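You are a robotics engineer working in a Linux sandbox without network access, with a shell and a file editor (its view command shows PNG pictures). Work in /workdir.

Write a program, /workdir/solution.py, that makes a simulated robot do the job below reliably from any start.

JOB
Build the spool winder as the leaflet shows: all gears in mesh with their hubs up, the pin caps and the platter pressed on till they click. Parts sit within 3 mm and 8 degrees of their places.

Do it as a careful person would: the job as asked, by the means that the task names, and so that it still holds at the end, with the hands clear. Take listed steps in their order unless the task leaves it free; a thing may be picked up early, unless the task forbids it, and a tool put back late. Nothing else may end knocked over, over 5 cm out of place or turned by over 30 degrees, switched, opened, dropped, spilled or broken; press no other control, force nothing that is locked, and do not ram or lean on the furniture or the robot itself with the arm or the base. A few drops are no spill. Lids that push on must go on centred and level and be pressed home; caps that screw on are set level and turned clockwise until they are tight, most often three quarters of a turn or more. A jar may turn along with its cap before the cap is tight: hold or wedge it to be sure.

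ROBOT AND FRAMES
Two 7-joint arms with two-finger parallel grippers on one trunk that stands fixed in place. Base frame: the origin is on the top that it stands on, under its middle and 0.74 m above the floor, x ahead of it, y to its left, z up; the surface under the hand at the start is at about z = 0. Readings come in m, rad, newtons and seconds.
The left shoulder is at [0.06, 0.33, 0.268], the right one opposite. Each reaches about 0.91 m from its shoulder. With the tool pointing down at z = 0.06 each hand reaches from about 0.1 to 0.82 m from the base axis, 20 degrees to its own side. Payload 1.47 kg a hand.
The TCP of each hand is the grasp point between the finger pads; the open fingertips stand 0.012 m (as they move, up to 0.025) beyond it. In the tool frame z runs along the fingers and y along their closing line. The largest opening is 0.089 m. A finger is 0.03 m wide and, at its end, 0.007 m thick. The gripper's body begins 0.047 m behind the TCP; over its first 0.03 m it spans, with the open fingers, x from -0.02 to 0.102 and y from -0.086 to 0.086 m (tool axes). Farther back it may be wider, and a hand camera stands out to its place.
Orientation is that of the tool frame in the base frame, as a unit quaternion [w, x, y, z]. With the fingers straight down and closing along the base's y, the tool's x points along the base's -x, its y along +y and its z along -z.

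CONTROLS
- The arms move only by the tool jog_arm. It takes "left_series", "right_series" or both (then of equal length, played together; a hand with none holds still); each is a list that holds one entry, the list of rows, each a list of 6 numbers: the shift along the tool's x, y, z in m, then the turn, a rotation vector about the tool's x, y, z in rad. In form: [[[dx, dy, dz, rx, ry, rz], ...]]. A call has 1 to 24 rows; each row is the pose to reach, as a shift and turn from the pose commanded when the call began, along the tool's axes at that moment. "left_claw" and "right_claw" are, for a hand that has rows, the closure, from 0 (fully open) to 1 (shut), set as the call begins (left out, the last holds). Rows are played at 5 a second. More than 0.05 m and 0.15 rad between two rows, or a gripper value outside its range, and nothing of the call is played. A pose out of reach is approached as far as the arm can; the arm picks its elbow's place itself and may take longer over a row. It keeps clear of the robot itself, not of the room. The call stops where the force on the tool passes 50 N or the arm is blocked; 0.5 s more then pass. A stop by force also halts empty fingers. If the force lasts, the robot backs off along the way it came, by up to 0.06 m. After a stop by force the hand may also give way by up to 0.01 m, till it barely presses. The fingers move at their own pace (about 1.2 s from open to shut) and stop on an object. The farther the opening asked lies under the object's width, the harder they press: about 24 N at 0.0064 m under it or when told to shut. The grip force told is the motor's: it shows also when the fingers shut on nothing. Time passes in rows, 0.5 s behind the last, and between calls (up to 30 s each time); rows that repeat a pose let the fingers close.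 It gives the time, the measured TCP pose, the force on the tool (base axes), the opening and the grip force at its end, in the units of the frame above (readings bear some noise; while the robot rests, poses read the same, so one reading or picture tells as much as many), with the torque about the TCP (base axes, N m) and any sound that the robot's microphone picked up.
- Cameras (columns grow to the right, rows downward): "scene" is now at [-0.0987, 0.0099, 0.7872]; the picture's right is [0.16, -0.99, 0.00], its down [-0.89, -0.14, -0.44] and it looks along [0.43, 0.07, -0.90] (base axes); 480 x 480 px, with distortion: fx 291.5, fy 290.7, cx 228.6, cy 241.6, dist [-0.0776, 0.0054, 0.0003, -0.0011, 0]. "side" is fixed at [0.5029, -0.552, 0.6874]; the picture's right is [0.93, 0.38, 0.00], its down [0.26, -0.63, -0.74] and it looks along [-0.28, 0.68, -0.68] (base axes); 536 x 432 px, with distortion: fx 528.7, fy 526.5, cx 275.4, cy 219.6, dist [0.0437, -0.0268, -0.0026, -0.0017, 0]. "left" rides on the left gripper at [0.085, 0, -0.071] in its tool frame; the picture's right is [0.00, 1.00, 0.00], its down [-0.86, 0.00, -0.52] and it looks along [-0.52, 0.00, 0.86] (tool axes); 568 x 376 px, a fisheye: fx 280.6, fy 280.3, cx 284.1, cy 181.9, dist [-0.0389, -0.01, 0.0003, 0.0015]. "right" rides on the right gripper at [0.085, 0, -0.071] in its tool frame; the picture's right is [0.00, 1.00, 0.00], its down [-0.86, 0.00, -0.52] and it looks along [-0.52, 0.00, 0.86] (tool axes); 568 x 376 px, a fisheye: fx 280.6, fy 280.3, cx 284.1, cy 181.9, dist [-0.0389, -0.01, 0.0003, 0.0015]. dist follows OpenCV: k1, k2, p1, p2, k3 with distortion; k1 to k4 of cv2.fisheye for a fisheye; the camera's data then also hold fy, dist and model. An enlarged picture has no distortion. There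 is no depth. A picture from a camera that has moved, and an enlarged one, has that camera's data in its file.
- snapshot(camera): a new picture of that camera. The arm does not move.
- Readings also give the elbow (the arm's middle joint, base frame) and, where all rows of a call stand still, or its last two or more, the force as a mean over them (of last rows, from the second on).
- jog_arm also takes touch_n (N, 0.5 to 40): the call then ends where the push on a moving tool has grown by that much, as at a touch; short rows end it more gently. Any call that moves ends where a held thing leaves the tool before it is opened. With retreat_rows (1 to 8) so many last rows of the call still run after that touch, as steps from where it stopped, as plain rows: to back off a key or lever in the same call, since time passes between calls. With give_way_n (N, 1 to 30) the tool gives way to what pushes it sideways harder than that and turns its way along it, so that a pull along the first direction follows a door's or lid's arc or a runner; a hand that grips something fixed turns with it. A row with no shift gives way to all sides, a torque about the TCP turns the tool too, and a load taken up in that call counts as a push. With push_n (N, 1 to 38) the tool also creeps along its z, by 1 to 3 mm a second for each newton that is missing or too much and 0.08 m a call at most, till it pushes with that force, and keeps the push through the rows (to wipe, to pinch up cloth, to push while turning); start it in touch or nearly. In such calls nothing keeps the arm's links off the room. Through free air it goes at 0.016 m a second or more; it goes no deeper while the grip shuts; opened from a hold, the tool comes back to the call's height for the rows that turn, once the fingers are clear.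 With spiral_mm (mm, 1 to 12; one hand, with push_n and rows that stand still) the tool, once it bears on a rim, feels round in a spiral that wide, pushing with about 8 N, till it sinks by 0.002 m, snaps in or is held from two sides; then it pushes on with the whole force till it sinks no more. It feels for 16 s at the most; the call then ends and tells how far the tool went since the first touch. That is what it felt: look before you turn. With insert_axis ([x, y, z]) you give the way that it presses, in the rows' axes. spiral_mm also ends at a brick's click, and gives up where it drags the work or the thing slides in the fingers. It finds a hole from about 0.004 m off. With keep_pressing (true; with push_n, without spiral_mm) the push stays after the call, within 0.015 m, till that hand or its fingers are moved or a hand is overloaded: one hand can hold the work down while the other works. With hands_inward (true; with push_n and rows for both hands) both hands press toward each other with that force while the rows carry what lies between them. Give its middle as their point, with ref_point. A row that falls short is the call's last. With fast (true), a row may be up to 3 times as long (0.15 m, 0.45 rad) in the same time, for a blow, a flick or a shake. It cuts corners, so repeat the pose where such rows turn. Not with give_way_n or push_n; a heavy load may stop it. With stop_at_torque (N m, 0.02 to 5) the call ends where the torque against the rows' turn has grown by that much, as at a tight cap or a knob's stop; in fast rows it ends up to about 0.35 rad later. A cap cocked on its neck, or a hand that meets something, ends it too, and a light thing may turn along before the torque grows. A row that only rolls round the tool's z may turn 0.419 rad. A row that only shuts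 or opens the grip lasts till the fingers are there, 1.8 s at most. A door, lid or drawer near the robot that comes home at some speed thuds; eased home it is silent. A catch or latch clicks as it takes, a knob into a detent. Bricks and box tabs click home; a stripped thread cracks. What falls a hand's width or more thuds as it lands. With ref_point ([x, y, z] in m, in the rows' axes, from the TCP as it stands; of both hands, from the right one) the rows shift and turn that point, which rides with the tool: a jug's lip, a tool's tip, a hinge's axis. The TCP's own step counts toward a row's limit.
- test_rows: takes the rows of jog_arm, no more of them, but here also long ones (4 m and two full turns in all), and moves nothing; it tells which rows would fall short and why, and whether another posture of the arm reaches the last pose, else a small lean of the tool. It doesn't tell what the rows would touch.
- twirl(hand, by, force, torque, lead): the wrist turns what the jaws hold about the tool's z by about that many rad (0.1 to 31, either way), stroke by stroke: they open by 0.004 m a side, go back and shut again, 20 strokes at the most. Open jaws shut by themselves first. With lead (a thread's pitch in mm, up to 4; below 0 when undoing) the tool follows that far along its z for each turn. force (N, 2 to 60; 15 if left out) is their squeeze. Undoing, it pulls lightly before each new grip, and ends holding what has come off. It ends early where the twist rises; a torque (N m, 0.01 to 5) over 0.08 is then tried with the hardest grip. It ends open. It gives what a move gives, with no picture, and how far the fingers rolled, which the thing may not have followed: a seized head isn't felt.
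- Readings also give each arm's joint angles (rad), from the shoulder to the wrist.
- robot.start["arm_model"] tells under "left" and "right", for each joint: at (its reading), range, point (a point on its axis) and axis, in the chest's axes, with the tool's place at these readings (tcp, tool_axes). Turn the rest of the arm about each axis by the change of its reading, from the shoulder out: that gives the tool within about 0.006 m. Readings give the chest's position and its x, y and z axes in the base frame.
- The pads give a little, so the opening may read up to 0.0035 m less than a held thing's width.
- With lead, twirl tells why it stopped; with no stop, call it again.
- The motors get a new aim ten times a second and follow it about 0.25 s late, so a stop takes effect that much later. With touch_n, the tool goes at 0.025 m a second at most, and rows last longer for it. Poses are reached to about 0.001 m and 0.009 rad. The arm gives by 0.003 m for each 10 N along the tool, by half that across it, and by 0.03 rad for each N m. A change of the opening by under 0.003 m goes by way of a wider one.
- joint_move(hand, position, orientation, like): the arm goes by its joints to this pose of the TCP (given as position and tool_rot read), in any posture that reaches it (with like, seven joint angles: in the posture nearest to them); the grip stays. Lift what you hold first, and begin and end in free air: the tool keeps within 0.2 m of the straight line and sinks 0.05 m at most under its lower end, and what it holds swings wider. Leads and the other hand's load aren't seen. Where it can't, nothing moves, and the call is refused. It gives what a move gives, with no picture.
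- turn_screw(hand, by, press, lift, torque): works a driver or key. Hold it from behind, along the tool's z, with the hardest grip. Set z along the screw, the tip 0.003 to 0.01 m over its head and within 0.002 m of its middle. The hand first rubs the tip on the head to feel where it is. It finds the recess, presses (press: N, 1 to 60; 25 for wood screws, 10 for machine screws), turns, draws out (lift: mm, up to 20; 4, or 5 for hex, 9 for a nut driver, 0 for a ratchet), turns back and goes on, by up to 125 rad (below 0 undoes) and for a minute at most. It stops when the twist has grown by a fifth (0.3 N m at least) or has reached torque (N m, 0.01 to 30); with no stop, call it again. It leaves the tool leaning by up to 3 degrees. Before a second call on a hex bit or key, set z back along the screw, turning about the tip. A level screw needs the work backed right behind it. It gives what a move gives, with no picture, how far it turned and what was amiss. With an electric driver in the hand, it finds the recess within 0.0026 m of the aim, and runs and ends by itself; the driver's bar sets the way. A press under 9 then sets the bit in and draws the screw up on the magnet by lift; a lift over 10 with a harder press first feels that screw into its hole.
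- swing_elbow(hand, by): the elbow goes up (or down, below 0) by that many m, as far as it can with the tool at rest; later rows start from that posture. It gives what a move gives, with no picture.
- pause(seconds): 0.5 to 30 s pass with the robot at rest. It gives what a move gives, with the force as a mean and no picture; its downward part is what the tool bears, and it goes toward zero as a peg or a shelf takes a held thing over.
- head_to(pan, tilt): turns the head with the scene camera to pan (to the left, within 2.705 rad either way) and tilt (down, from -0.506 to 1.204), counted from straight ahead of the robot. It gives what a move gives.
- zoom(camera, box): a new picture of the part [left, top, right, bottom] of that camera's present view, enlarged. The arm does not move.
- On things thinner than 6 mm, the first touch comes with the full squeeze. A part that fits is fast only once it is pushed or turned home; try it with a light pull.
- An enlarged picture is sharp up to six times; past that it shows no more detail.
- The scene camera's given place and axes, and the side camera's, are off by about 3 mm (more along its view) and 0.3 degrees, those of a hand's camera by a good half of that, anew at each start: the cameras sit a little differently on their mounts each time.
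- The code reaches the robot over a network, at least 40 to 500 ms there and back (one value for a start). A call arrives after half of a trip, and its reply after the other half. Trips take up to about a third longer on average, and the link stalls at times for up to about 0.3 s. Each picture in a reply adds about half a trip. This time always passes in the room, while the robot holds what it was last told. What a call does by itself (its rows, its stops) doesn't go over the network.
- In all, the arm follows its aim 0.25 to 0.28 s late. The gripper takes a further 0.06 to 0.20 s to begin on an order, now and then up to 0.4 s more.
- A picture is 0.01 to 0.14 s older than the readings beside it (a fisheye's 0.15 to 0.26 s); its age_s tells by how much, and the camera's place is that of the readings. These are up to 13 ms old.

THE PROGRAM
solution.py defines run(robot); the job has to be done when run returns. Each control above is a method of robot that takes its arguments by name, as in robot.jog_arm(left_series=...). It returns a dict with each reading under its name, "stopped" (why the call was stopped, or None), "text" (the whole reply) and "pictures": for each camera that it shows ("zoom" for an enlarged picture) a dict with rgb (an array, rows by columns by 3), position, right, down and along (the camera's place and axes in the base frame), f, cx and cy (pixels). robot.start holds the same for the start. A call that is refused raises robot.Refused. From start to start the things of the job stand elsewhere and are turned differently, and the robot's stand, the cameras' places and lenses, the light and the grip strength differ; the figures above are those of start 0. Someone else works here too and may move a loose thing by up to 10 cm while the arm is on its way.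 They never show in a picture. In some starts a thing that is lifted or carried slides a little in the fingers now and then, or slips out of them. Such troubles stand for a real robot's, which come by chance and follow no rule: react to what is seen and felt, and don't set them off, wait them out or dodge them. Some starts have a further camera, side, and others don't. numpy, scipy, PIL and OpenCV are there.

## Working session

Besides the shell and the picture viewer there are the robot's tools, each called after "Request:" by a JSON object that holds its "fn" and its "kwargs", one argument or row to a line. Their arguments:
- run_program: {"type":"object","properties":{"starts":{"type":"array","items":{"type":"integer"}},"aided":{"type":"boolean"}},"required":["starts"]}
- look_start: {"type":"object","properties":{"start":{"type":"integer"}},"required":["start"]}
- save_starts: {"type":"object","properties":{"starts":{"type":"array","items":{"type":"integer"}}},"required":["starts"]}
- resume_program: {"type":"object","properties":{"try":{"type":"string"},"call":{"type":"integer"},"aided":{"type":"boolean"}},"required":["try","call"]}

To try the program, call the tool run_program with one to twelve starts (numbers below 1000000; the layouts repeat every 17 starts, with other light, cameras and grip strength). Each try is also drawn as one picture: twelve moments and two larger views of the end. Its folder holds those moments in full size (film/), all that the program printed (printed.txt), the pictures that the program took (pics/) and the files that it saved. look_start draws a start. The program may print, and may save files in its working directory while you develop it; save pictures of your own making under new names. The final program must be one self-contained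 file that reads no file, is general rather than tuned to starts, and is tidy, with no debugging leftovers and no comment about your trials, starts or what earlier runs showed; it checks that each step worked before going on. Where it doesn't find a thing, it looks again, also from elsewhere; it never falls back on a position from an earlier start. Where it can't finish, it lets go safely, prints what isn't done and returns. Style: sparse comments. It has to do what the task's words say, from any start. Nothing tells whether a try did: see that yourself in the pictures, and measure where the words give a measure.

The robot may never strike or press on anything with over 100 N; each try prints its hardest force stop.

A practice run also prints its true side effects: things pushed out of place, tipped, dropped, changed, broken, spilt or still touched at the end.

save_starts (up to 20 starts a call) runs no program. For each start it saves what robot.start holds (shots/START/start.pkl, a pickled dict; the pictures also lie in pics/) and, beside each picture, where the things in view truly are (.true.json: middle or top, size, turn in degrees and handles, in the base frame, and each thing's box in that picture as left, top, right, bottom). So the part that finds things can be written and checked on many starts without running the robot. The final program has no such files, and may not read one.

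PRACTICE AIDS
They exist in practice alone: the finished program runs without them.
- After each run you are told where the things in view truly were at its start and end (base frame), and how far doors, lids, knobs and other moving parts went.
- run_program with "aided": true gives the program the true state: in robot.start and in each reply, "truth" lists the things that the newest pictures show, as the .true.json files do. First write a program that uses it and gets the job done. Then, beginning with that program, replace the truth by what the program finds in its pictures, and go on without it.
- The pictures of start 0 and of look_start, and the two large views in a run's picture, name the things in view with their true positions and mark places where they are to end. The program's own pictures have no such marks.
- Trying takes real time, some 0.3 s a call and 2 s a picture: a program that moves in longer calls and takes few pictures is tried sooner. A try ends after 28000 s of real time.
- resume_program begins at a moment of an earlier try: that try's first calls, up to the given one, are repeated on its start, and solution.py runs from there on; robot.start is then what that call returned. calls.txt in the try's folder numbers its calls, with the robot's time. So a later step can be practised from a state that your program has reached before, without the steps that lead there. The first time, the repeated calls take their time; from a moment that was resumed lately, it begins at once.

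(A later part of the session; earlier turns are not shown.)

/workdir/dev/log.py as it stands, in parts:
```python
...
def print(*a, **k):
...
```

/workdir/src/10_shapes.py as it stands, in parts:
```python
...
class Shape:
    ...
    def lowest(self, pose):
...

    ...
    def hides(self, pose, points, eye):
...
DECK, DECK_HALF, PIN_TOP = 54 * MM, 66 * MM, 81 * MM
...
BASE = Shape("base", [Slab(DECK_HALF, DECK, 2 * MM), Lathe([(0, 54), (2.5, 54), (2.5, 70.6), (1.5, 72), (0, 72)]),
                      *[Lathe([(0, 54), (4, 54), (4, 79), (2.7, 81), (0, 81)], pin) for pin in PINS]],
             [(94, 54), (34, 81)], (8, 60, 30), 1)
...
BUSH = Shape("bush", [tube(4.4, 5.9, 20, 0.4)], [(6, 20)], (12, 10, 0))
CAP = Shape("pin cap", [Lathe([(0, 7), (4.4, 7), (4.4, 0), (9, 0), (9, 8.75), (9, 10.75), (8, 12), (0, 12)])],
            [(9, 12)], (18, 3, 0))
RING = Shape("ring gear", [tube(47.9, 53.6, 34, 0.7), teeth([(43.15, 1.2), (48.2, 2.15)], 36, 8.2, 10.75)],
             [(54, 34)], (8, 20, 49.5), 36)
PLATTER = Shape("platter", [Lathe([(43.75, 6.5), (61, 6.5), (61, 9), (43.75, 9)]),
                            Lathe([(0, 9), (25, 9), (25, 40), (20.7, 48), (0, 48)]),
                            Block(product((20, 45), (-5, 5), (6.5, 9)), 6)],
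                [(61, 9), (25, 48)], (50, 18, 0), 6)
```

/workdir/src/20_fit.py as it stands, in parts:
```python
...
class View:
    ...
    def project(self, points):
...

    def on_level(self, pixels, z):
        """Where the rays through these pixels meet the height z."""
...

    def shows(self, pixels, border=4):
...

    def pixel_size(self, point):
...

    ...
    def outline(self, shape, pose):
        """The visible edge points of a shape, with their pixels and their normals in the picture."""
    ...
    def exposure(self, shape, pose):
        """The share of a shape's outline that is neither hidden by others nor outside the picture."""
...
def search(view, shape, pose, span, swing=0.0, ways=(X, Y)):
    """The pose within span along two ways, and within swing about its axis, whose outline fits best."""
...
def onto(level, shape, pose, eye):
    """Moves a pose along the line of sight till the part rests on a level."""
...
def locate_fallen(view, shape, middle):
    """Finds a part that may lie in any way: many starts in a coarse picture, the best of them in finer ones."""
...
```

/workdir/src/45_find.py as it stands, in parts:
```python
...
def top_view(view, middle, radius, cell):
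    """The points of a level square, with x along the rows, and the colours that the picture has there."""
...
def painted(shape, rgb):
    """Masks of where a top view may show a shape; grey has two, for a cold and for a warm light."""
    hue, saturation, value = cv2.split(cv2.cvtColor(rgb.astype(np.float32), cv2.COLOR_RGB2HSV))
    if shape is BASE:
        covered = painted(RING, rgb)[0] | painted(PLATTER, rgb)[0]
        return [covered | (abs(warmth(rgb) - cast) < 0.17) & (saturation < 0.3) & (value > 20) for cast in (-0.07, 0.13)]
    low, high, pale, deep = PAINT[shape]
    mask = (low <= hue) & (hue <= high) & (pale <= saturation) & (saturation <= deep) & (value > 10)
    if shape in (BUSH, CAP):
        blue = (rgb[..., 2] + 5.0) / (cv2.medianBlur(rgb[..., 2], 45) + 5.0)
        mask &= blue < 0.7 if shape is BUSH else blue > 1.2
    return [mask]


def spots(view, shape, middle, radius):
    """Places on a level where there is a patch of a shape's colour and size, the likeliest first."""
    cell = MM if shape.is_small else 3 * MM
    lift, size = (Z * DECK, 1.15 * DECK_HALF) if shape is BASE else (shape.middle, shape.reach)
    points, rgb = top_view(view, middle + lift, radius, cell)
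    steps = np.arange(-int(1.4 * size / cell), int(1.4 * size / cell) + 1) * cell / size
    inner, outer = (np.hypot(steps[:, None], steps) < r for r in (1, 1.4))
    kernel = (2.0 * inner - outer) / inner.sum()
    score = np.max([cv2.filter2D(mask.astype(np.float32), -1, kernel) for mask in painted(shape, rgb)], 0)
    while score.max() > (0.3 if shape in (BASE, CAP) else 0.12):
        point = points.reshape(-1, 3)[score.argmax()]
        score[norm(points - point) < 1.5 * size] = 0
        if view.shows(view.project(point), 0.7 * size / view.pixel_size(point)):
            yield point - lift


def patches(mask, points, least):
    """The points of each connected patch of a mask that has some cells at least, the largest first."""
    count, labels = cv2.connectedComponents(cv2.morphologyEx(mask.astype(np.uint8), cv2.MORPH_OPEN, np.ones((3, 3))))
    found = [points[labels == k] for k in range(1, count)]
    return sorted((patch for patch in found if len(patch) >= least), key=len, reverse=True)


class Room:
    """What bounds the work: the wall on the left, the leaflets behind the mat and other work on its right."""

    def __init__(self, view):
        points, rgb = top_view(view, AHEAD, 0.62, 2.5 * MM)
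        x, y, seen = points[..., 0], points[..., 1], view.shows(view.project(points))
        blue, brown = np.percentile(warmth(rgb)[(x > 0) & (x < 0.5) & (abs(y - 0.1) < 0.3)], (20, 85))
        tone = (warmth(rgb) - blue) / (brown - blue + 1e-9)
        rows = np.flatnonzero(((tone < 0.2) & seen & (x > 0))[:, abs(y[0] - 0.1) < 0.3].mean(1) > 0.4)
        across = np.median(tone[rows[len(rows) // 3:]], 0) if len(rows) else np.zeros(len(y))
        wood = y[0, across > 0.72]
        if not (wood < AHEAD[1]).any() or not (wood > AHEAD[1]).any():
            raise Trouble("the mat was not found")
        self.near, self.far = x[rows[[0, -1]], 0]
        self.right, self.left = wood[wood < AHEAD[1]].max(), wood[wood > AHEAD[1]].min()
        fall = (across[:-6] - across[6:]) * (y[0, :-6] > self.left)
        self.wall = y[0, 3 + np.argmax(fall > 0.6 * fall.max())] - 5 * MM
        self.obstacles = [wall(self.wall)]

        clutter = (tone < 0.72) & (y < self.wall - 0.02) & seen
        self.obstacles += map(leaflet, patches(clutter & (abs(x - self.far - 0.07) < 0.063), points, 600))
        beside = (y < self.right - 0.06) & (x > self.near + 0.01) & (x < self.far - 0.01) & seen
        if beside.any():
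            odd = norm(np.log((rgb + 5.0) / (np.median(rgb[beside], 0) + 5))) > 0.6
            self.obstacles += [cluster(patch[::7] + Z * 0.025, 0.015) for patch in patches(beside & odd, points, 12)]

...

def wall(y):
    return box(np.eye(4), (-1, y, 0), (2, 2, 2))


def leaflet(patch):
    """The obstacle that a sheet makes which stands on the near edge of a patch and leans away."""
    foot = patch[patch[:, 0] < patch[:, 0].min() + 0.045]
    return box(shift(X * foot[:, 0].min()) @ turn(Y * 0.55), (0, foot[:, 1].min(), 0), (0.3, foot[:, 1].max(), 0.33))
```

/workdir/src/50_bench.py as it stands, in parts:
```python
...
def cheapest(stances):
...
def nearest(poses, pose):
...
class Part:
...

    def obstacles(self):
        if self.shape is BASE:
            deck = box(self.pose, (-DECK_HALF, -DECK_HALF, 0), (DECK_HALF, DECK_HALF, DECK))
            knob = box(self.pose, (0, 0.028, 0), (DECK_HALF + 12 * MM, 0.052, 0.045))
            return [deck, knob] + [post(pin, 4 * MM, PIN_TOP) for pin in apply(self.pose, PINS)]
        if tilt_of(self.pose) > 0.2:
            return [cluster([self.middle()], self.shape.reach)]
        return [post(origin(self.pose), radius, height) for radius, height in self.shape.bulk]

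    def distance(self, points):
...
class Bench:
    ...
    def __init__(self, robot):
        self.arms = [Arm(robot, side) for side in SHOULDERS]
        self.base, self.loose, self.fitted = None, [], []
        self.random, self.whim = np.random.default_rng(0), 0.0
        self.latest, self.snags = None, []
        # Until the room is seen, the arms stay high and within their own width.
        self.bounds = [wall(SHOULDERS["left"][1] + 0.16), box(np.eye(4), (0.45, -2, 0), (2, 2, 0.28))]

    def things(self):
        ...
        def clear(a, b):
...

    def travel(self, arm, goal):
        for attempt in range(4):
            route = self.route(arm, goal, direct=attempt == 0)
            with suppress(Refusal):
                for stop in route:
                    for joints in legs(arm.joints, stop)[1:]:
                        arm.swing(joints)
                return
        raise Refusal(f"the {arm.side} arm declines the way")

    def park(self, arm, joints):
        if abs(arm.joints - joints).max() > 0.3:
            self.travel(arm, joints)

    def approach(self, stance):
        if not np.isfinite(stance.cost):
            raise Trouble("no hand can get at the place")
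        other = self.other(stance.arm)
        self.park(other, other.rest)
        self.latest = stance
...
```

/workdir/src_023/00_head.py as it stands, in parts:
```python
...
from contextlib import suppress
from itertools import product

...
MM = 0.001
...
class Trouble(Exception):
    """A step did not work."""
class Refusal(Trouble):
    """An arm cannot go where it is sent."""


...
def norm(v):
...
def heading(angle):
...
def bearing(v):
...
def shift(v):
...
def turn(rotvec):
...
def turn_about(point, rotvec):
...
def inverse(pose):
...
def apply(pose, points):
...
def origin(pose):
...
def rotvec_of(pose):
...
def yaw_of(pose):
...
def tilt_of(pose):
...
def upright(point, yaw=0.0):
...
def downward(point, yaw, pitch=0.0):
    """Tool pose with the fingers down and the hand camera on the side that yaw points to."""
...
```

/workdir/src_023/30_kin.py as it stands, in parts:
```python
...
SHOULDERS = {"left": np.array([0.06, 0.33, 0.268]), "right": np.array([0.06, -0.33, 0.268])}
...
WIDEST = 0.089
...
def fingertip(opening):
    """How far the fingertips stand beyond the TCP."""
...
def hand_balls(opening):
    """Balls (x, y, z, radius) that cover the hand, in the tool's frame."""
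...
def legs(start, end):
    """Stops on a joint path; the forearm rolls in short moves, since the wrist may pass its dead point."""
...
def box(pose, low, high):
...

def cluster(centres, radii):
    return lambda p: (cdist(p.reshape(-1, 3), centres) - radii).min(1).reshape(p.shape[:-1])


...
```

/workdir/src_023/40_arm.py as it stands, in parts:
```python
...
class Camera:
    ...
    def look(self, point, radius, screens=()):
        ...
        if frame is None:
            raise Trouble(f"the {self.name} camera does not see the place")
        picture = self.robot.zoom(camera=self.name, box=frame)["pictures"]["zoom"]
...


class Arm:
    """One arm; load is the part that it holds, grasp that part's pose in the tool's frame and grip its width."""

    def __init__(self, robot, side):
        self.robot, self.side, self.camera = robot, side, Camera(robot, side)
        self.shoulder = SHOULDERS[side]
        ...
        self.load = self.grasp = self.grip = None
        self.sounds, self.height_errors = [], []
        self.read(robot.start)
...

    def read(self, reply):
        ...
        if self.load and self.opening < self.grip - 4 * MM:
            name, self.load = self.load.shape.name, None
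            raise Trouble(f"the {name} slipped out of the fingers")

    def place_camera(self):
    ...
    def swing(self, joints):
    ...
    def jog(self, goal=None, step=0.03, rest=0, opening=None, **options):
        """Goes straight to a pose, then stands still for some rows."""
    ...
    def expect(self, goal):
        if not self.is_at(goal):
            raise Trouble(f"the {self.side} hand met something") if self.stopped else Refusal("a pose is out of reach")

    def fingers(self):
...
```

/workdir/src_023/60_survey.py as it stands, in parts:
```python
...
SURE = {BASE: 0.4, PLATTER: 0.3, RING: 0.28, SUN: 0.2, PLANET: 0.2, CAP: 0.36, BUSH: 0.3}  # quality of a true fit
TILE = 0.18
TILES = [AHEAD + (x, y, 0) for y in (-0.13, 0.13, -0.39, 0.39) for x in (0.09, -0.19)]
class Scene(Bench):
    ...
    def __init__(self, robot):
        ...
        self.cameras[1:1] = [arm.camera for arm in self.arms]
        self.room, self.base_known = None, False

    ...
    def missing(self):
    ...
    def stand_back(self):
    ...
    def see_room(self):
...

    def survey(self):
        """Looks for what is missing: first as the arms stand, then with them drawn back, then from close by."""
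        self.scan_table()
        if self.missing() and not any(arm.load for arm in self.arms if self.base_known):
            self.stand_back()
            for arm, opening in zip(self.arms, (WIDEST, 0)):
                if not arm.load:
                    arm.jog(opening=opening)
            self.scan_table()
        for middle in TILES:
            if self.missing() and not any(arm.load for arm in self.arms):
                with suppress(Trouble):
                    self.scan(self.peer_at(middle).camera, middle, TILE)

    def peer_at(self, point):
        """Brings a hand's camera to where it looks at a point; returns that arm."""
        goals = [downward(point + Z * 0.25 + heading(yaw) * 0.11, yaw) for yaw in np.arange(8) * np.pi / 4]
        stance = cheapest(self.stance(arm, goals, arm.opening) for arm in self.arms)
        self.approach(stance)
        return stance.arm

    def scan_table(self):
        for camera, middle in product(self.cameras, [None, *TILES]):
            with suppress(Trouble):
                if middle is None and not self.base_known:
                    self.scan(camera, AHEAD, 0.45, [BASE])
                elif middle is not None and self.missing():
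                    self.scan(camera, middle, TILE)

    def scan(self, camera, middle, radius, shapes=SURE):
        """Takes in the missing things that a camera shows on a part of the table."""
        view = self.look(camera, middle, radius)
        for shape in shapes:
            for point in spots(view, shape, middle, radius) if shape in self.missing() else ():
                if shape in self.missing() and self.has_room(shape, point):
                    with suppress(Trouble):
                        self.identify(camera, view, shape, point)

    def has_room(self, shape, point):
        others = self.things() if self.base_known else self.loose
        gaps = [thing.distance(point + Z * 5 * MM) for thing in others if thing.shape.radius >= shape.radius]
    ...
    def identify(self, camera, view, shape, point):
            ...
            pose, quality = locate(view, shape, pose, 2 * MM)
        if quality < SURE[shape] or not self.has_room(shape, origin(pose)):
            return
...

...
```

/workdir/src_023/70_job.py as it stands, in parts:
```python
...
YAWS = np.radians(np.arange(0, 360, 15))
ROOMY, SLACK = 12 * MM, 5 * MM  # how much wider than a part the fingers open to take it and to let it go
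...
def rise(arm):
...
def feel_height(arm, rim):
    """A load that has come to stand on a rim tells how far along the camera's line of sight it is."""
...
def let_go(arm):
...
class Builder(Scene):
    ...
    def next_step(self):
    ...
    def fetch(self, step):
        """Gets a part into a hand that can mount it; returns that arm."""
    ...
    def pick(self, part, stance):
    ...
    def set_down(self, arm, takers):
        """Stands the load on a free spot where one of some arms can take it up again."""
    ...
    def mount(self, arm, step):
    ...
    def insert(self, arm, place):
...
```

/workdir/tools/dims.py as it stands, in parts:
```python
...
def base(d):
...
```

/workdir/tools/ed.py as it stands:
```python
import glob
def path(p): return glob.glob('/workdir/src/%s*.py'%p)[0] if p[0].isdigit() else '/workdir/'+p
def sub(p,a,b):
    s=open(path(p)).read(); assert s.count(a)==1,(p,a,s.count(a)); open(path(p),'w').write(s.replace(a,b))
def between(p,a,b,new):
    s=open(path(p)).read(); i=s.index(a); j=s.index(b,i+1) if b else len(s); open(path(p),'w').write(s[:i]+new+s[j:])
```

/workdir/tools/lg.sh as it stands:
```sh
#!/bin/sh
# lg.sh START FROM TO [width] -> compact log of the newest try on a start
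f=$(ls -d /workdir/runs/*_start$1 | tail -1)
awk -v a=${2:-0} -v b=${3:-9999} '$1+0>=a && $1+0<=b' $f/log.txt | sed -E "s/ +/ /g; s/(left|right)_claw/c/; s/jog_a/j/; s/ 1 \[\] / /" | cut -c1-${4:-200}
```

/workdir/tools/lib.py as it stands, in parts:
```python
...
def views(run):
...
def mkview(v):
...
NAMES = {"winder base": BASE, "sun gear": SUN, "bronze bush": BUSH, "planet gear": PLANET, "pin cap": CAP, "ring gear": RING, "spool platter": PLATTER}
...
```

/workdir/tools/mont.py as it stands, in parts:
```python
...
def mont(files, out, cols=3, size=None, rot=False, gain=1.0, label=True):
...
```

```bash
cd /workdir; tools/lg.sh 91 190 198 260 | grep -v "fit\|grasp"| head -14; echo; tools/lg.sh 97 128 135 260 | grep -v "fit\|grasp" | head -14
```

```text
 190 296 joint r -> [ 509.3 -150.5 241.1] F [-0.4, -0.3, -0.8] w 0.0175 27.7 q [-0. 0.6 0.4 1.3 0.1 1.9 0.5] {'hardest press of base, trunk or arm so far': '37 N', 'stops so far': 1}
 191 298 joint r -> [ 489.9 -131.3 131.8] F [0.2, 0.0, 0.1] w 0.0175 27.5 q [-0.1 1. 0.5 1.1 0.2 2. 0.7] {'hardest press of base, trunk or arm so far': '37 N', 'stops so far': 1}
 192 299 j r 3 [-0. -0. 70.] -> [ 429.9 -115.9 100.5] F [-0.3, -0.4, 0.7] w 0.0175 28.5 q [-0.1 0.9 0.5 1.5 0.2 1.8 0.6] {'hardest press of base, trunk or arm so far': '37 N', 'stops so far': 1}
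 193 301 j r 5 [0. 0. 0.] -> [ 431. -114.3 102.3] F [4.2, -1.3, 20.6] w 0.0175 28.1 q [-0.1 1.2 0.5 1.1 0.3 2.2 0.7] {'hardest press of base, trunk or arm so far': '37 N', 'stops so far': 1}
 194 304 j r 5 [0. 0. 0.] {'c': 0.33} -> [ 430.3 -114. 102.6] F [-0.6, 0.7, 6.5] w 0.0595 0.1 q [-0.1 1.2 0.5 1.1 0.3 2.2 0.7] {'heard': 'thud', 'hardest press of base, trunk or arm so far': '37 N', 'stops so far': 1}
 195 305 j r 5 [ 0. 0. -20.] -> [ 447.2 -119.5 103.7] F [-4.8, 0.4, 7.6] w 0.0595 0.1 q [-0.1 1.3 0.5 0.9 0.3 2.3 0.8] {'hardest press of base, trunk or arm so far': '37 N', 'stops so far': 1}
 196 307 j r 4 [ -0. 0. -69.03] -> [ 480. -139.7 72.6] F [-5.7, 14.8, 7.0] w 0.0595 0.0 q [ 0.3 1.6 0.6 0.1 -0.2 2.6 0.4] stopped in row 3 (right hand): the arm was blocked (hand on something outside); the commanded pose is now the measured one {'right hand ou
 196 307 !! the right hand met something
 197 311 j r 5 [ 0. 0. -20.] -> [ 470.8 -153.7 82. ] F [-0.1, 0.3, 0.1] w 0.0595 0.0 q [ 0.3 1.7 0.6 -0. -0.2 2.6 0.5] stopped in row 3 (right hand): the arm was blocked (hand on something outside); the commanded pose is now the measured one {'the right wrist 
 198 312 joint r -> [ 498.2 -143.3 133.6] F [0.7, 1.2, 0.3] w 0.0595 0.1 q [ 0.3 1.5 0.6 0.1 -0.2 2.6 0.4] stopped (right hand): the force on the tool passed its limit at 50 N (the readings are from after the stop); the commanded pose is now the measured one {
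 198 312 Traceback (most recent call last):
 198 312 !! calls 198 time 312.2 cpu 27 MB 224

 128 171 j r 5 [0. 0. 0.] {'c': 0.33} -> [400.3 137.1 101.8] F [1.1, 1.4, 2.9] w 0.0596 0.1 q [-0.4 1.7 1.1 2.4 -0.6 -0.7 1.9] 
 129 172 j r 4 [ 0. 0. -20.] -> [395.6 117.8 101.6] F [-0.5, 0.6, 2.3] w 0.0596 0.0 q [-0.5 1.7 1.1 2.4 -0.6 -0.7 1.9] 
 130 174 j r 4 [ 0. -0. -68.66] -> [376.3 52.5 106.6] F [-0.6, -0.3, -0.3] w 0.0596 0.1 q [-0.7 1.6 1. 2.6 -0.7 -0.7 1.9] 
 130 174 ===== planet gear
 130 174 == approach left 1.9 (145.0 -122.2 34.9 y-75.0 t180.0) [-1.39 0.04 -0. 2.17 0. 0.93 -0.08]
 131 179 joint r -> [ 552.8 -229. 244.6] F [0.1, 0.1, 0.2] w 0.0596 0.1 q [-1.5 1.8 1.2 2.6 -1. -0.5 1.6] 
 132 180 joint r -> [ 473.4 -566.6 355.4] F [0.4, -0.3, -0.4] w 0.0596 0.1 q [-2.3 1.9 1.4 2.6 -1.3 -0.3 1.3] 
 133 182 joint r -> [ 627.1 -662.1 239.6] F [-2.1, 1.5, 2.7] w 0.06 0.1 q [-1.8 1.8 1.4 1.9 -1.6 -0.3 0.9] 
 134 183 joint r -> [ 634. -667.7 237.1] F [-2.6, 0.3, 1.8] w 0.0602 0.1 q [-1.8 1.8 1.4 1.8 -1.6 -0.3 0.8] stopped (right hand): the force on the tool passed its limit at 50 N (the readings are from after the stop); the commanded pose is now the measured one 
 134 183 !! the right hand met something
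 134 183 ===== pin cap
 134 183 == approach right 3.1 (465.0 -183.7 27.1 y-30.0 t180.0) [ 0.35 -0.06 0. 2.28 0. 0.92 0.87]
 135 185 joint r -> [ 639.3 -667. 235.7] F [-7.5, -2.5, 5.2] w 0.0653 0.0 q [-1.8 1.6 1.3 1.9 -1.4 -0.3 0.8] stopped (right hand): the force on the tool passed its limit at 65 N (the readings are from after the stop); the commanded pose is now the measured one
 135 185 !! the right hand met something
```

```bash
cd /workdir; n=$(grep -m1 "hardest press" runs/024_start91/log.txt | awk '{print $1}'); tools/lg.sh 91 $((n-3)) $n 420 | grep -v "fit\|grasp"; grep "== room" runs/024_start91/log.txt; grep -E "^ 19[67] .*jog" runs/024_start91/log.txt | sed 's/.*stopped//' | cut -c1-400; cd tools; python3 vw.py 24s87 218-241 -n -c 7 -s 280
```

```text
 95 136 joint r -> [431.7 -3.6 73.3] F [-0.5, 0.0, -0.3] w 0.0116 28.0 q [ 0.2 0.2 0.4 2.5 -0.1 -0.1 1.6] 
 96 138 joint r -> [399.1 -8.9 131.5] F [-0.9, -0.3, -0.8] w 0.0116 28.2 q [-0.6 0.7 1.1 2.8 -0.2 -0.9 2.5] 
 97 139 j r 3 [-0. 0. 70.] -> [429.6 44.3 99.7] F [0.0, 0.2, 0.0] w 0.0116 28.3 q [-0.3 0.9 1. 2.6 -0.1 -0.9 2.4] 
 98 142 j r 5 [0. 0. 0.] -> [429.1 44.4 117.2] F [0.0, 0.2, 0.6] w 0.0116 27.9 q [-0.3 1.2 0.8 2.5 -0.6 -1.2 2.3] stopped in row 5 (right hand): the arm was blocked (forearm on something outside); the commanded pose is now the measured one {'the right forearm leant on something, up to 39 N': '', 'hardest press of base, trunk or arm so far': '37 N', 'stops so far': 1}
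   3     8 == room [ 230.  535. -195.  475.  535.]
 in row 3 (right hand): the arm was blocked (hand on something outside); the commanded pose is now the measured one {'right hand out of reach, approached as far as the arm can': 'row 2 (row 2: the arm is stretched; short by 0.008 m and 0.0 rad)', 'the right wrist leant on something, up to 321 N': '', 'hardest press of base, trunk or arm so far': '215 N', 'stops so far': 2}
 in row 3 (right hand): the arm was blocked (hand on something outside); the commanded pose is now the measured one {'the right wrist leant on something, up to 147 N': '', 'hardest press of base, trunk or arm so far': '215 N', 'stops so far': 3}
```

View /workdir/v/m.png

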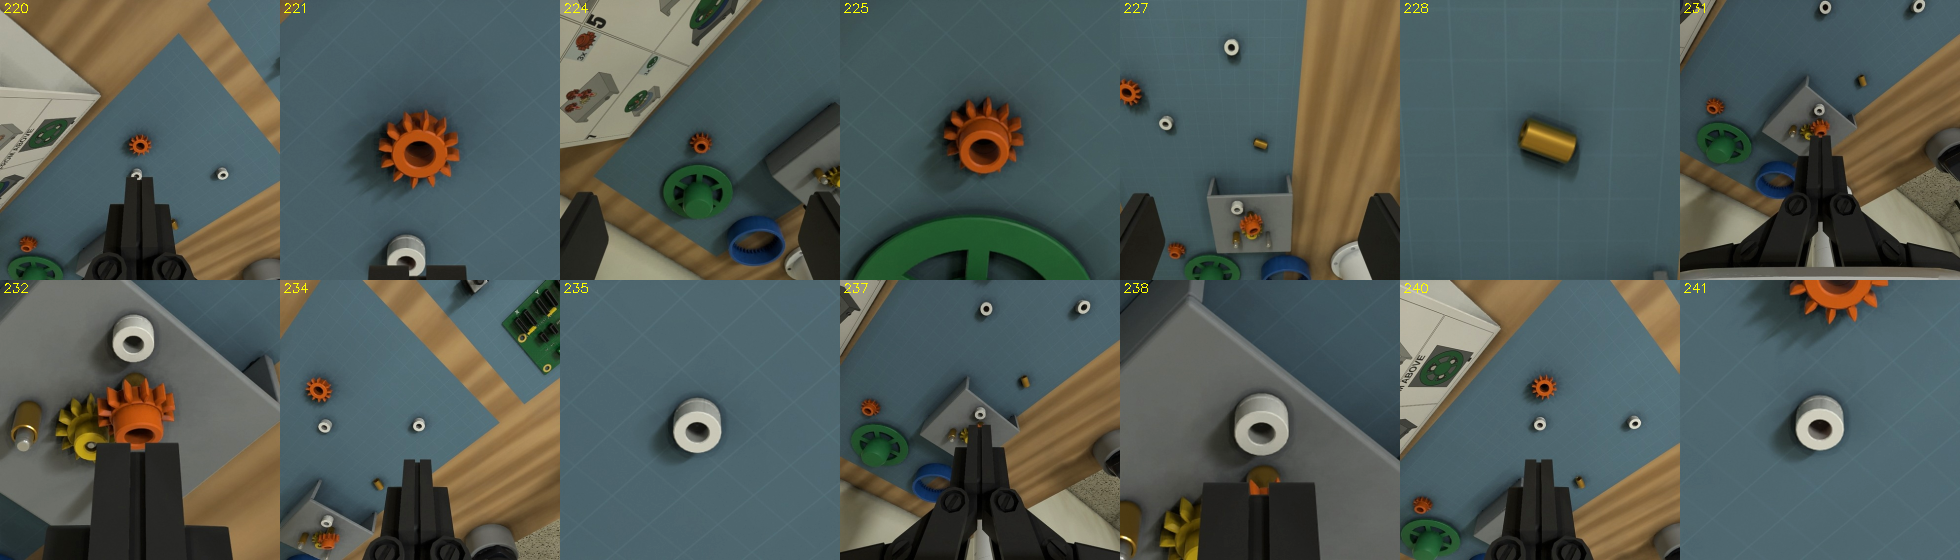

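```bash
cd /workdir/tools; cat > fallen.py <<'E'
import os; os.environ['OMP_NUM_THREADS']='1'
from lib import *
cv2.setNumThreads(1)
def one(a):
    run,c=a;v=views(run)[c];w=mkview(v);rng=np.random.default_rng(c)
    t=min([t for t in v['truth'] if t['name'] in NAMES and t['name']!='winder base'],key=lambda t:norm(w.project(np.array(t['centre']))-284))
    sh=NAMES[t['name']];c0=np.array(t['centre']);t0=time.time()
    m=w.on_level(w.project(c0+rng.uniform(-.3,.3,3)*sh.reach),(DECK+.01 if c0[2]>.05 else 0)+sh.height/2)
    p,q=locate_fallen(w,sh,m)
    print(c,sh.name,'true tilt',t['tilt'],'fit %.0f q%.2f'%(np.degrees(tilt_of(p)),q),'err',(apply(p,sh.middle)-c0)*1e3,'low %.1f'%(sh.lowest(p)*1e3),'%.0fs'%(time.time()-t0))
    im=cv2.imdecode(v['png'],1)
    for u in w.outline(sh,p)[1]: im[int(u[1]+.5),int(u[0]+.5)]=(255,0,255)
    return im[134:434,134:434]
if __name__=='__main__':
    from multiprocessing import Pool
    mont(Pool(2).map(one,[(sys.argv[1],int(c)) for c in sys.argv[2:]]),'/workdir/v/m.png',7)
E
python3 fallen.py 24s87 221 225 228 232 235 238 241
```

```text
221 planet gear true tilt 180 fit 179 q0.47 err [ 0.82  1.73 -2.15] low -1.9 15s
228 bush true tilt 90 fit 91 q0.57 err [-1.23  2.13 -4.99] low -5.2 5s
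235 pin cap true tilt 180 fit 179 q0.81 err [ 0.99  1.98 -1.55] low -1.7 4s
238 pin cap true tilt 180 fit 180 q0.79 err [-0.2   2.05 -2.3 ] low 51.6 5s
241 pin cap true tilt 180 fit 179 q0.81 err [ 0.79  1.92 -1.72] low -1.8 4s
225 planet gear true tilt 0 fit 1 q0.51 err [-1.31 -0.37  2.35] low 2.5 17s
232 planet gear true tilt 21 fit 20 q0.48 err [ 0.48  2.03 -0.68] low 62.4 17s
```

View /workdir/v/m.png

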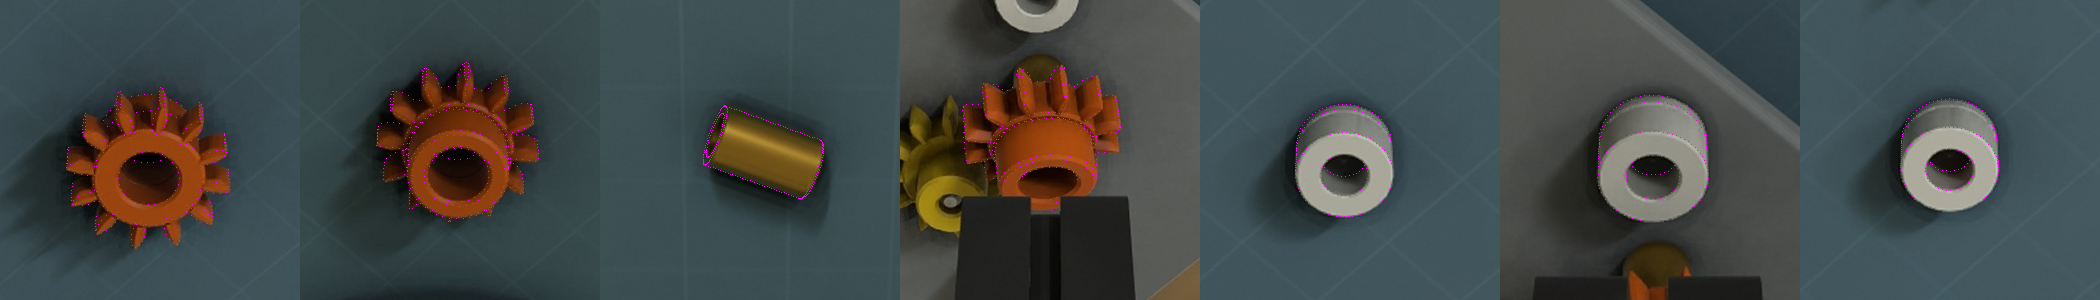

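```bash
cd /workdir; tools/lg.sh 68 100 150 175 | grep -E "approach|REFUSED|!!" | sed 's/joint_move REFUSED it found no way there; nothing moved/REF/' | head -32; tools/lg.sh 72 268 278 175 | grep -E "approach|REFUSED|!!" | sed 's/joint_move REFUSED it found no way there; nothing moved/REF/'; tools/lg.sh 76 365 386 175 | grep -E "approach|REFUSED|!!" | sed 's/joint_move REFUSED it found no way there; nothing moved/REF/'; tools/lg.sh 68 266 300 140 | grep -E "grasp |short|fit base|!!|TOUCH"
```

```text
 101 135 REF [ 1.41 0.4 0. 1.68 -0. 1.06 1.41]
 103 136 REF [ 1.41 0.4 0. 1.68 -0. 1.06 1.41]
 105 138 REF [ 1.41 0.4 0. 1.68 -0. 1.06 1.41]
 107 140 REF [ 1.41 0.4 0. 1.68 -0. 1.06 1.41]
 107 140 !! bush: the left arm declines the way
 107 140 == approach left 13.0 (150.2 -237.8 34.2 y0.0 t180.0) [-0.64 0.62 -0.99 1.66 0.55 1.17 -1.76]
 109 142 REF [ 0.64 0.62 0.99 1.66 -0.55 1.17 1.76]
 111 143 REF [ 0.64 0.62 0.99 1.66 -0.55 1.17 1.76]
 113 145 REF [ 0.64 0.62 0.99 1.66 -0.55 1.17 1.76]
 115 147 REF [ 0.64 0.62 0.99 1.66 -0.55 1.17 1.76]
 115 147 !! bush: the left arm declines the way
 115 147 == approach left 17.4 (150.2 -237.8 34.2 y105.0 t180.0) [-0.64 0.62 -0.99 1.66 0.55 1.17 2.69]
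 116 147 REF [ 0.64 0.62 0.99 1.66 -0.55 1.17 -2.69]
 118 152 REF [ 0.64 0.62 0.99 1.66 -0.55 1.17 -2.69]
 120 153 REF [ 0.64 0.62 0.99 1.66 -0.55 1.17 -2.69]
 122 154 REF [ 0.64 0.62 0.99 1.66 -0.55 1.17 -2.69]
 122 154 !! bush: the left arm declines the way
 122 154 == approach right 20.0 (150.2 -237.8 34.2 y-75.0 t180.0) [-0.08 -0.77 0.48 2.79 -2.77 -1.09 -1.73]
 131 169 REF [-0.08 -0.77 0.48 2.79 -2.77 -1.09 -1.73]
 140 180 REF [-0.08 -0.77 0.48 2.79 -2.77 -1.09 -1.73]
 143 182 REF [-0.08 -0.77 0.48 2.79 -2.77 -1.09 -1.73]
 145 183 REF [-0.08 -0.77 0.48 2.79 -2.77 -1.09 -1.73]
 145 183 !! bush: the right arm declines the way
 145 183 == approach left 4.5 (149.7 -238.7 37.4 y60.0 t164.0) [-0.45 0.31 -0.91 2.05 0.08 0.69 -2.42]
 269 409 REF [-1.4 -0.62 0.71 2.65 -2.69 -1.04 2.89]
 275 416 REF [-1.4 -0.62 0.71 2.65 -2.69 -1.04 2.89]
 277 417 REF [-1.4 -0.62 0.71 2.65 -2.69 -1.04 2.89]
 277 417 !! ring gear: the left arm declines the way
 277 417 == approach left 3.7 (213.1 378.4 48.6 y15.0 t148.0) [ 0.36 -0.24 -0.08 2.52 -0. 1.42 0.03]
 375 564 == approach left load 8.3 (278.5 366.0 98.4 y-90.9 t179.8) [-1.1 -0.55 0.93 2.52 -2.63 -1.03 -2.09]
 379 570 REF [ 0.25 -0.47 -0.52 2.54 1.51 -0.19 0.25]
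 381 571 REF [ 0.29 -0.48 -0.53 2.51 1.49 -0.17 0.35]
 383 573 REF [ 0.37 -0.5 -0.54 2.47 1.54 -0.17 0.51]
 385 575 REF [ 0.65 -0.54 -0.65 2.41 1.9 -0.37 1.18]
 385 575 !! ring gear: the left arm declines the way
 385 575 == approach left load 8.6 (278.5 366.0 98.4 y-90.9 t179.8) [ 1.43 -0.55 -0.93 2.52 2.63 -1.03 -0.69]
 266 383 grasp (-1.2 0.1 34.4 y-77.8 t179.7) [ 233.83 -227.82 9.5 ] TRUE [ 234. -227. 10.] y93.0 t0 z0.0
 270 390 grasp (-1.4 -0.2 34.4 y-77.7 t179.7) [299.37 53.1 144.89] TRUE [300. 53. 145.] y-78.0 t0 z0.135
 271 390 fit base (304.0 25.2 0.5 y41.1 t0.0) q0.65
 271 390 fit base (303.9 25.0 0.0 y40.9 t0.0) q0.66
 273 395 grasp (-1.0 -0.1 34.4 y-77.8 t179.8) [298.16 55.55 95.5 ] TRUE [299. 55. 96.] y-77.0 t0 z0.086
 274 395 fit base (303.1 24.7 -0.5 y40.7 t0.0) q0.73
 274 395 fit base (303.0 25.0 0.0 y40.7 t0.0) q0.70
 277 403 short 19.6 [0.27 0.51]
 279 404 grasp (-1.1 0.0 34.4 y-77.7 t179.8) [297.86 54.28 96.7 ] TRUE [298. 54. 97.] y-78.0 t0 z0.087
 280 404 fit base (303.4 24.5 0.2 y40.6 t0.0) q0.75
 280 404 fit base (303.5 24.3 0.0 y40.6 t0.0) q0.74
 283 412 short 19.8 [ 0.04 -0.69]
 285 413 grasp (-0.7 -0.1 34.4 y-77.3 t179.6) [297.61 53.87 96.5 ] TRUE [298. 53. 96.] y-86.0 t1 z0.086
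 286 413 fit base (303.5 24.9 0.8 y40.5 t0.0) q0.82
 286 413 fit base (303.9 24.4 0.0 y40.5 t0.0) q0.74
 289 421 short 19.6 [ 0.94 -0.25]
 290 422 !! planet gear: the planet gear did not go on
 294 426 grasp (-0.7 -0.2 34.4 y-77.3 t179.5) [298.52 54.9 145.11] TRUE [299. 54. 145.] y-86.0 t0 z0.136
 295 426 fit base (303.6 25.5 -0.1 y41.1 t0.0) q0.77
 295 426 fit base (303.7 25.5 0.0 y41.2 t0.0) q0.77
 297 431 grasp (-1.0 -0.1 34.4 y-77.3 t179.6) [297.94 54.65 97.01] TRUE [298. 54. 97.] y-75.0 t0 z0.088
 298 431 fit base (303.2 24.8 -0.6 y40.7 t0.0) q0.73
 298 431 fit base (302.9 25.2 0.0 y40.7 t0.0) q0.69
 300 439 j l 19 [ 0.25 0. 36. ] {'touch_n': 6} -> [297.4 55. 88.2] F [-0.8, -0.3, 1.3] w 0.0202 24.5 q [-0.2 -0.2 1.1 2.6 0.3 0.7 2.5] TOUCH
 300 439 short -0.2 [ 0.35 -0.89]
```

```bash
cd /workdir/tools; cat > shorts.py <<'E'
import glob,re,sys,collections
D=collections.defaultdict(list)
for r in sys.argv[1:]:
  for f in sorted(glob.glob('/workdir/runs/%03d*/log.txt'%int(r))):
    if '022_start56' in f or '022_start64' in f: continue
    for l in open(f):
        m=re.search('===== (.*)',l)
        if m: cur=[];D[m[1]].append((f.split('start')[1].split('/')[0]+':'+l.split()[0],cur))
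        m=re.search(r'short (-?[\d.]+) \[',l)
        if m: cur.append(round(float(m[1])))
for k,v in D.items():
    v=[x for x in v if x[1]]
    print(k,len(v),[x for x in v if max(x[1])>=3 or len(x[1])>1+(k=='platter')])
E
python3 shorts.py 22 23
```

```text
sun gear 21 [('60:25', [16, 2]), ('73:34', [17, 0])]
bush 62 []
planet gear 62 [('51:134', [20, 0]), ('55:115', [19, 1]), ('60:133', [19, 19, 19]), ('68:189', [18, -1]), ('68:216', [19, 7, 7, 7, 7, 0]), ('68:257', [20, 20, 20]), ('77:103', [9, 0]), ('84:121', [7, 7, 0])]
pin cap 58 [('57:197', [4, 0]), ('66:184', [5, 1])]
ring gear 18 []
platter 16 [('70:298', [3])]
```

```bash
cd /workdir/tools && python3 - <<'E'
from ed import *
# ---- arm
sub('40','''            name, self.load = self.load.shape.name, None
            raise Trouble(f"the {name} slipped out of the fingers")
''','''            self.grip = 0
            raise Trouble(f"the {self.load.shape.name} slipped out of the fingers")
''')
sub('40','''    """One arm; load is the part that it holds, grasp that part's pose in the tool's frame and grip its width."""

    def __init__(self, robot, side):
''','''    """One arm. It holds the part load at the pose grasp in the tool's frame, with the opening grip (0 once lost)."""

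    def __init__(self, robot, side, sounds):
''')
sub('40','self.sounds, self.height_errors = [], []','self.sounds, self.height_errors = sounds, []')
sub('40','''            raise Trouble(f"the {self.side} hand met something") if self.stopped else Refusal("a pose is out of reach")
''','''            raise Trouble(f"the {self.side} arm met something") if self.stopped else Refusal("a pose is out of reach")
''')
# ---- find
between('45','def spots(','def patches(','''def spots(view, shape, middle, radius):
    """Places on a level where there is a new patch of a shape's colour and size, the likeliest first."""
    cell = MM if shape.is_small else 3 * MM
    lift, size = (Z * DECK, 1.15 * DECK_HALF) if shape is BASE else (shape.middle, shape.reach)
    points, rgb = top_view(view, middle + lift, radius, cell)
    new = np.ones(points.shape[:2], np.float32)
    for other, pose in view.screens:
        if other is shape or shape is BUSH and other.is_small:
            new[covered(view, other, pose, points)] = 0
    new = cv2.erode(new, np.ones((5, 5)))
    steps = np.arange(-int(1.4 * size / cell), int(1.4 * size / cell) + 1) * cell / size
    inner, outer = (np.hypot(steps[:, None], steps) < r for r in (1, 1.4))
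    kernel = (2.0 * inner - outer) / inner.sum()
    score = np.max([cv2.filter2D(mask * new, -1, kernel) for mask in painted(shape, rgb)], 0)
    while score.max() > (0.3 if shape in (BASE, CAP) else 0.12):
        point = points.reshape(-1, 3)[score.argmax()]
        score[norm(points - point) < 1.5 * size] = 0
        if view.shows(view.project(point), 0.7 * size / view.pixel_size(point)):
            yield point - lift


def covered(view, shape, pose, points):
    """Which points of a top view show a thing that is at this pose."""
    eye = origin(view.pose)
    return shape.hides(pose, (2 * points - eye).reshape(-1, 3), eye).reshape(points.shape[:2])


def has_paint(view, shape, pose):
    points, rgb = top_view(view, apply(pose, shape.middle), 2.2 * shape.reach, MM)
    inside = covered(view, shape, pose, points)
    return painted(shape, rgb)[0][inside].sum() > 0.3 * inside.sum()


''')
sub('45','''        covered = painted(RING, rgb)[0] | painted(PLATTER, rgb)[0]
        return [covered |''','''        built = painted(RING, rgb)[0] | painted(PLATTER, rgb)[0]
        return [built |''')
sub('45','''    """What bounds the work: the wall on the left, the leaflets behind the mat and other work on its right."""''',
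'''    """What bounds the work: the walls, the leaflets behind the mat, other work on its right and what is unseen."""''')
sub('45','''        self.obstacles = [wall(self.wall)]
''','''        self.obstacles = [enclosure((-0.45, -0.8, -1), (self.far + 0.19, self.wall, 2)),
                          box(np.eye(4), (self.far, -2, 0), (2, self.right - 0.15, 0.33)),
                          box(np.eye(4), (self.near, -2, 0), (2, self.right - 0.2, 0.1))]
''')
between('45','def wall(','def leaflet(','')
sub('30','''def cluster(''','''def enclosure(low, high):
    return lambda p: np.minimum(p - low, high - p).min(-1)


def cluster(''')
# ---- bench
sub('50','''        self.arms = [Arm(robot, side) for side in SHOULDERS]
''','''        self.sounds = []
        self.arms = [Arm(robot, side, self.sounds) for side in SHOULDERS]
''')
sub('50','''        self.bounds = [wall(SHOULDERS["left"][1] + 0.16), box''','''        self.bounds = [enclosure((-0.45, -0.8, -1), (2, 0.49, 2)), box''')
sub('50','''    def obstacles(self):
        if self.shape is BASE:''','''    def stands(self):
        return tilt_of(self.pose) < 0.1 and self.pose[2, 3] < 5 * MM

    def is_overturned(self):
        return self.shape.is_small and tilt_of(self.pose) > 1.1

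    def width(self):
        return 2 * self.shape.radius if self.is_overturned() else self.shape.grip_width

    def obstacles(self):
        if self.shape is BASE:''')
between('50','    def travel(','    def park(','''    def travel(self, arm, goal):
        refused = []
        while len(refused) < 5 and sum(np.allclose(joints, goal) for joints in refused) < 2:
            route = self.route(arm, goal, direct=not refused)
            try:
                for stop in route:
                    for joints in legs(arm.joints, stop)[1:]:
                        before = arm.joints
                        arm.swing(joints)
                return
            except Refusal:
                refused.append(joints)
            except Trouble:
                if not arm.load or arm.grip:
                    arm.swing(before)
                raise
        raise Refusal(f"the {arm.side} arm declines the way")

''')
# ---- survey
sub('60','self.room, self.base_known = None, False','self.room, self.base_known, self.fall = None, False, None')
between('60','    def survey(','    def scan_table(','''    def survey(self):
        """Looks for what is missing: from afar, then with the arms drawn back, then from close by.

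        A part that fell is only looked for from close by, where it shows which way up it lies.
        """
        fall, self.fall = self.fall, None
        if fall is None:
            self.scan_table()
        if fall is None and self.missing():
            self.stand_back()
            for arm, opening in zip(self.arms, (WIDEST, 0)):
                if not arm.load:
                    arm.jog(opening=opening)
            self.scan_table()
        places = [origin(self.base.pose), *TILES] if self.base else TILES
        for middle in places if fall is None else sorted([fall, *places], key=lambda place: norm(place - fall)):
            if self.missing():
                with suppress(Refusal):
                    self.hunt(middle)

    def hunt(self, middle):
        """Brings a hand's camera over a part of the table and takes in what is missing, however it lies."""
        goals = [downward(middle + Z * 0.25 + heading(yaw) * 0.06, yaw) for yaw in np.arange(8) * np.pi / 4]
        stance = cheapest(self.stance(arm, goals, arm.opening) for arm in self.arms)
        self.approach(stance)
        camera = stance.arm.camera
        if not self.base_known:
            self.scan(camera, middle, TILE, [BASE])
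        view = self.look(camera, middle, TILE)
        for shape in self.missing() if self.base_known else ():
            for point in islice(filter(self.room.is_free, spots(view, shape, middle, TILE)), 5):
                on_deck = view.on_level(view.project(point + shape.middle), DECK + 0.01 + shape.height / 2)
                if shape in self.missing():
                    self.inspect(camera, shape, on_deck if self.base.distance(on_deck) < 0.045 else point + shape.middle)

    def inspect(self, camera, shape, middle):
        view = self.look(camera, middle, min(3 * shape.reach, 0.12))
        pose, quality = locate_fallen(view, shape, middle)
        if quality < SURE[shape] + 0.06 or not has_paint(view, shape, pose):
            return
        if shape is BUSH and pose[2, 2] < 0:
            pose = pose @ turn_about(shape.middle, X * np.pi)
        if tilt_of(pose) < 0.08:
            pose = upright(origin(pose), yaw_of(pose))
        for level in (0, DECK):
            if abs(shape.lowest(pose) - level + 3 * MM) < 8 * MM:
                pose = onto(level, shape, pose, origin(view.pose))
        part = Part(shape, pose)
        twins = [thing for thing in self.things() if thing.shape is shape]
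        if shape.lowest(pose) > -MM and all(norm(twin.middle() - part.middle()) > 0.9 * shape.reach for twin in twins):
            self.loose.append(part)

''')
sub('60','''        if quality < SURE[shape] or not self.has_room(shape, origin(pose)):''','''        if quality < SURE[shape] or view.exposure(shape, pose) < 0.5 or not self.has_room(shape, origin(pose)):''')
sub('00','from itertools import product','from itertools import islice, product')
sub('50','''raise Trouble("no hand can get at the place")''','''raise Refusal("no hand can get at the place")''')
sub('40','''raise Trouble(f"the {self.name} camera does not see the place")''','''raise Refusal(f"the {self.name} camera does not see the place")''')
sub('00','"""An arm cannot go where it is sent."""','"""The robot cannot do what it is asked."""')
E
python3 - <<'E'
import sys; sys.path.insert(0,'/workdir/tools')
from ed import *
between('70','AWKWARD =','def rise(','''AWKWARD = 12  # the cost of a stance from which a detour is better
LEANS = np.radians([0, -1, 1, -16, 16, -32, 32])


def grips(shape, pose, leans=(0,)):
    """Tool poses that grip a part from its top; a leaning hand holds it near the pads' lower corner."""
    poses = []
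    for lean, yaw, side in product(leans, YAWS + bearing(pose[2]), {shape.grip_offset, -shape.grip_offset}):
        tips = pose @ downward(Z * (shape.grip_height + 7 * MM * abs(np.sin(lean))), yaw, lean)
        poses.append(tips @ shift([8 * MM * np.sign(lean), side, -fingertip(shape.grip_width)]))
    return poses


def righting_grips(part, lean):
    """Tool poses that grip across an overturned part, leaning over to where its top points."""
    yaws = bearing(part.pose[:3, 2]) + (YAWS if tilt_of(part.pose) > 3 else np.zeros(1))
    waist = apply(part.pose, Z * part.shape.bulk[0, 1] / 2)
    depth = 2 * MM - fingertip(part.width())
    return [downward(waist, yaw + half, side * lean) @ shift([side * 14 * MM * np.sin(lean), 0, depth])
            for yaw in yaws for half, side in ((np.pi, 1), (0, -1))]


def release_pose(arm):
    """The tool pose that leaves the load at the origin, as upright and as low as the hand can bring it."""
    tool = inverse(arm.grasp)
    axis = np.cross(Z, tool[:3, 2])
    tool = turn(axis / (norm(axis) + 1e-9) * max(np.pi - tilt_of(tool) - 0.62, 0)) @ tool
    balls = hand_balls(arm.grip)
    tips = (apply(tool, balls[:, :3])[:, 2] - balls[:, 3]).min() - 2.5 * MM
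    return shift(-Z * min(arm.load.shape.lowest(tool @ arm.grasp), tips)) @ tool


''')
between('70','def feel_height(','def has_clicked','''def feel_height(arm, rim):
    """A load that has come to stand on a rim tells how far along the camera's line of sight it is."""
    load = arm.pose @ arm.grasp
    if abs(rim - load[2, 3]) < 3.5 * MM:
        arm.grasp = inverse(arm.pose) @ onto(rim, arm.load.shape, load, origin(arm.camera.pose))


''')
between('70','def let_go(','    def free_seats','''def let_go(arm):
    shape, arm.load = arm.load.shape, None
    arm.jog(opening=min((arm.grip or 2 * shape.reach) + SLACK, WIDEST))


class Builder(Scene):
    def build(self):
        setbacks = 0
        while (step := self.next_step()) and setbacks < 10:
            try:
                self.mount(self.fetch(step), step) if self.prepare(step) else None
                setbacks, self.whim, self.snags = 0, 0, []
            except Trouble as trouble:
                print(f"{step.shape.name}: {trouble}")
                if isinstance(trouble, Refusal) and self.latest:
                    self.snags.append(self.latest)
                self.whim, setbacks = setbacks, setbacks + 1
                self.back_off(keep=setbacks % 2)

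    def back_off(self, keep):
        """Lifts the hands clear. A part that left the pads unnoticed may be caught behind them, and is let out."""
        for arm in self.arms:
            if arm.load and not arm.grip and (arm.stopped or not arm.load.shape.is_small):
                arm.load, self.fall = None, origin(arm.pose) * (1, 1, 0)
            with suppress(Trouble):
                rise(arm)
                if arm.load and not (keep and arm.grip):
                    self.fall = origin(self.set_down(arm, self.arms).pose) * (1, 1, 0)

    def prepare(self, step):
        """Finds what a step needs and stands fallen parts up; returns False if one had fallen onto its seat."""
        if not self.room:
            self.see_room()
        for _ in range(6):
            if {BASE, step.shape} & set(self.missing()):
                self.survey()
            if not self.base_known:
                raise Trouble("the base was not found")
            part = next((part for part in self.loose if not part.stands()), None)
            if not part or any(arm.load for arm in self.arms):
                return True
            miss = inverse(nearest(self.places(step), part.pose)) @ part.pose
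            if part.shape is step.shape and norm(origin(miss)) < 5 * MM and norm(rotvec_of(miss)) < 0.14:
                self.loose.remove(part)
                stance = self.easiest(grips(part.shape, part.pose), part.width() + SLACK)
                self.approach(stance)
                self.finish(stance.arm, Part(part.shape, inverse(self.base.pose) @ part.pose @ inverse(miss)))
                return False
            self.set_down(self.pick(part, self.any_grip(part)), self.arms)
        raise Trouble("a fallen part would not stand up")

''')
E
sed -n '/def free_seats/,$p' ../src/70_job.py | head -5
```

```text
    def free_seats(self, step):
        taken = [origin(part.pose) for part in self.fitted if part.shape is step.shape]
        return [seat for seat in step.seats if all(norm(seat - point) > 0.02 for point in taken)]

    def next_step(self):
```

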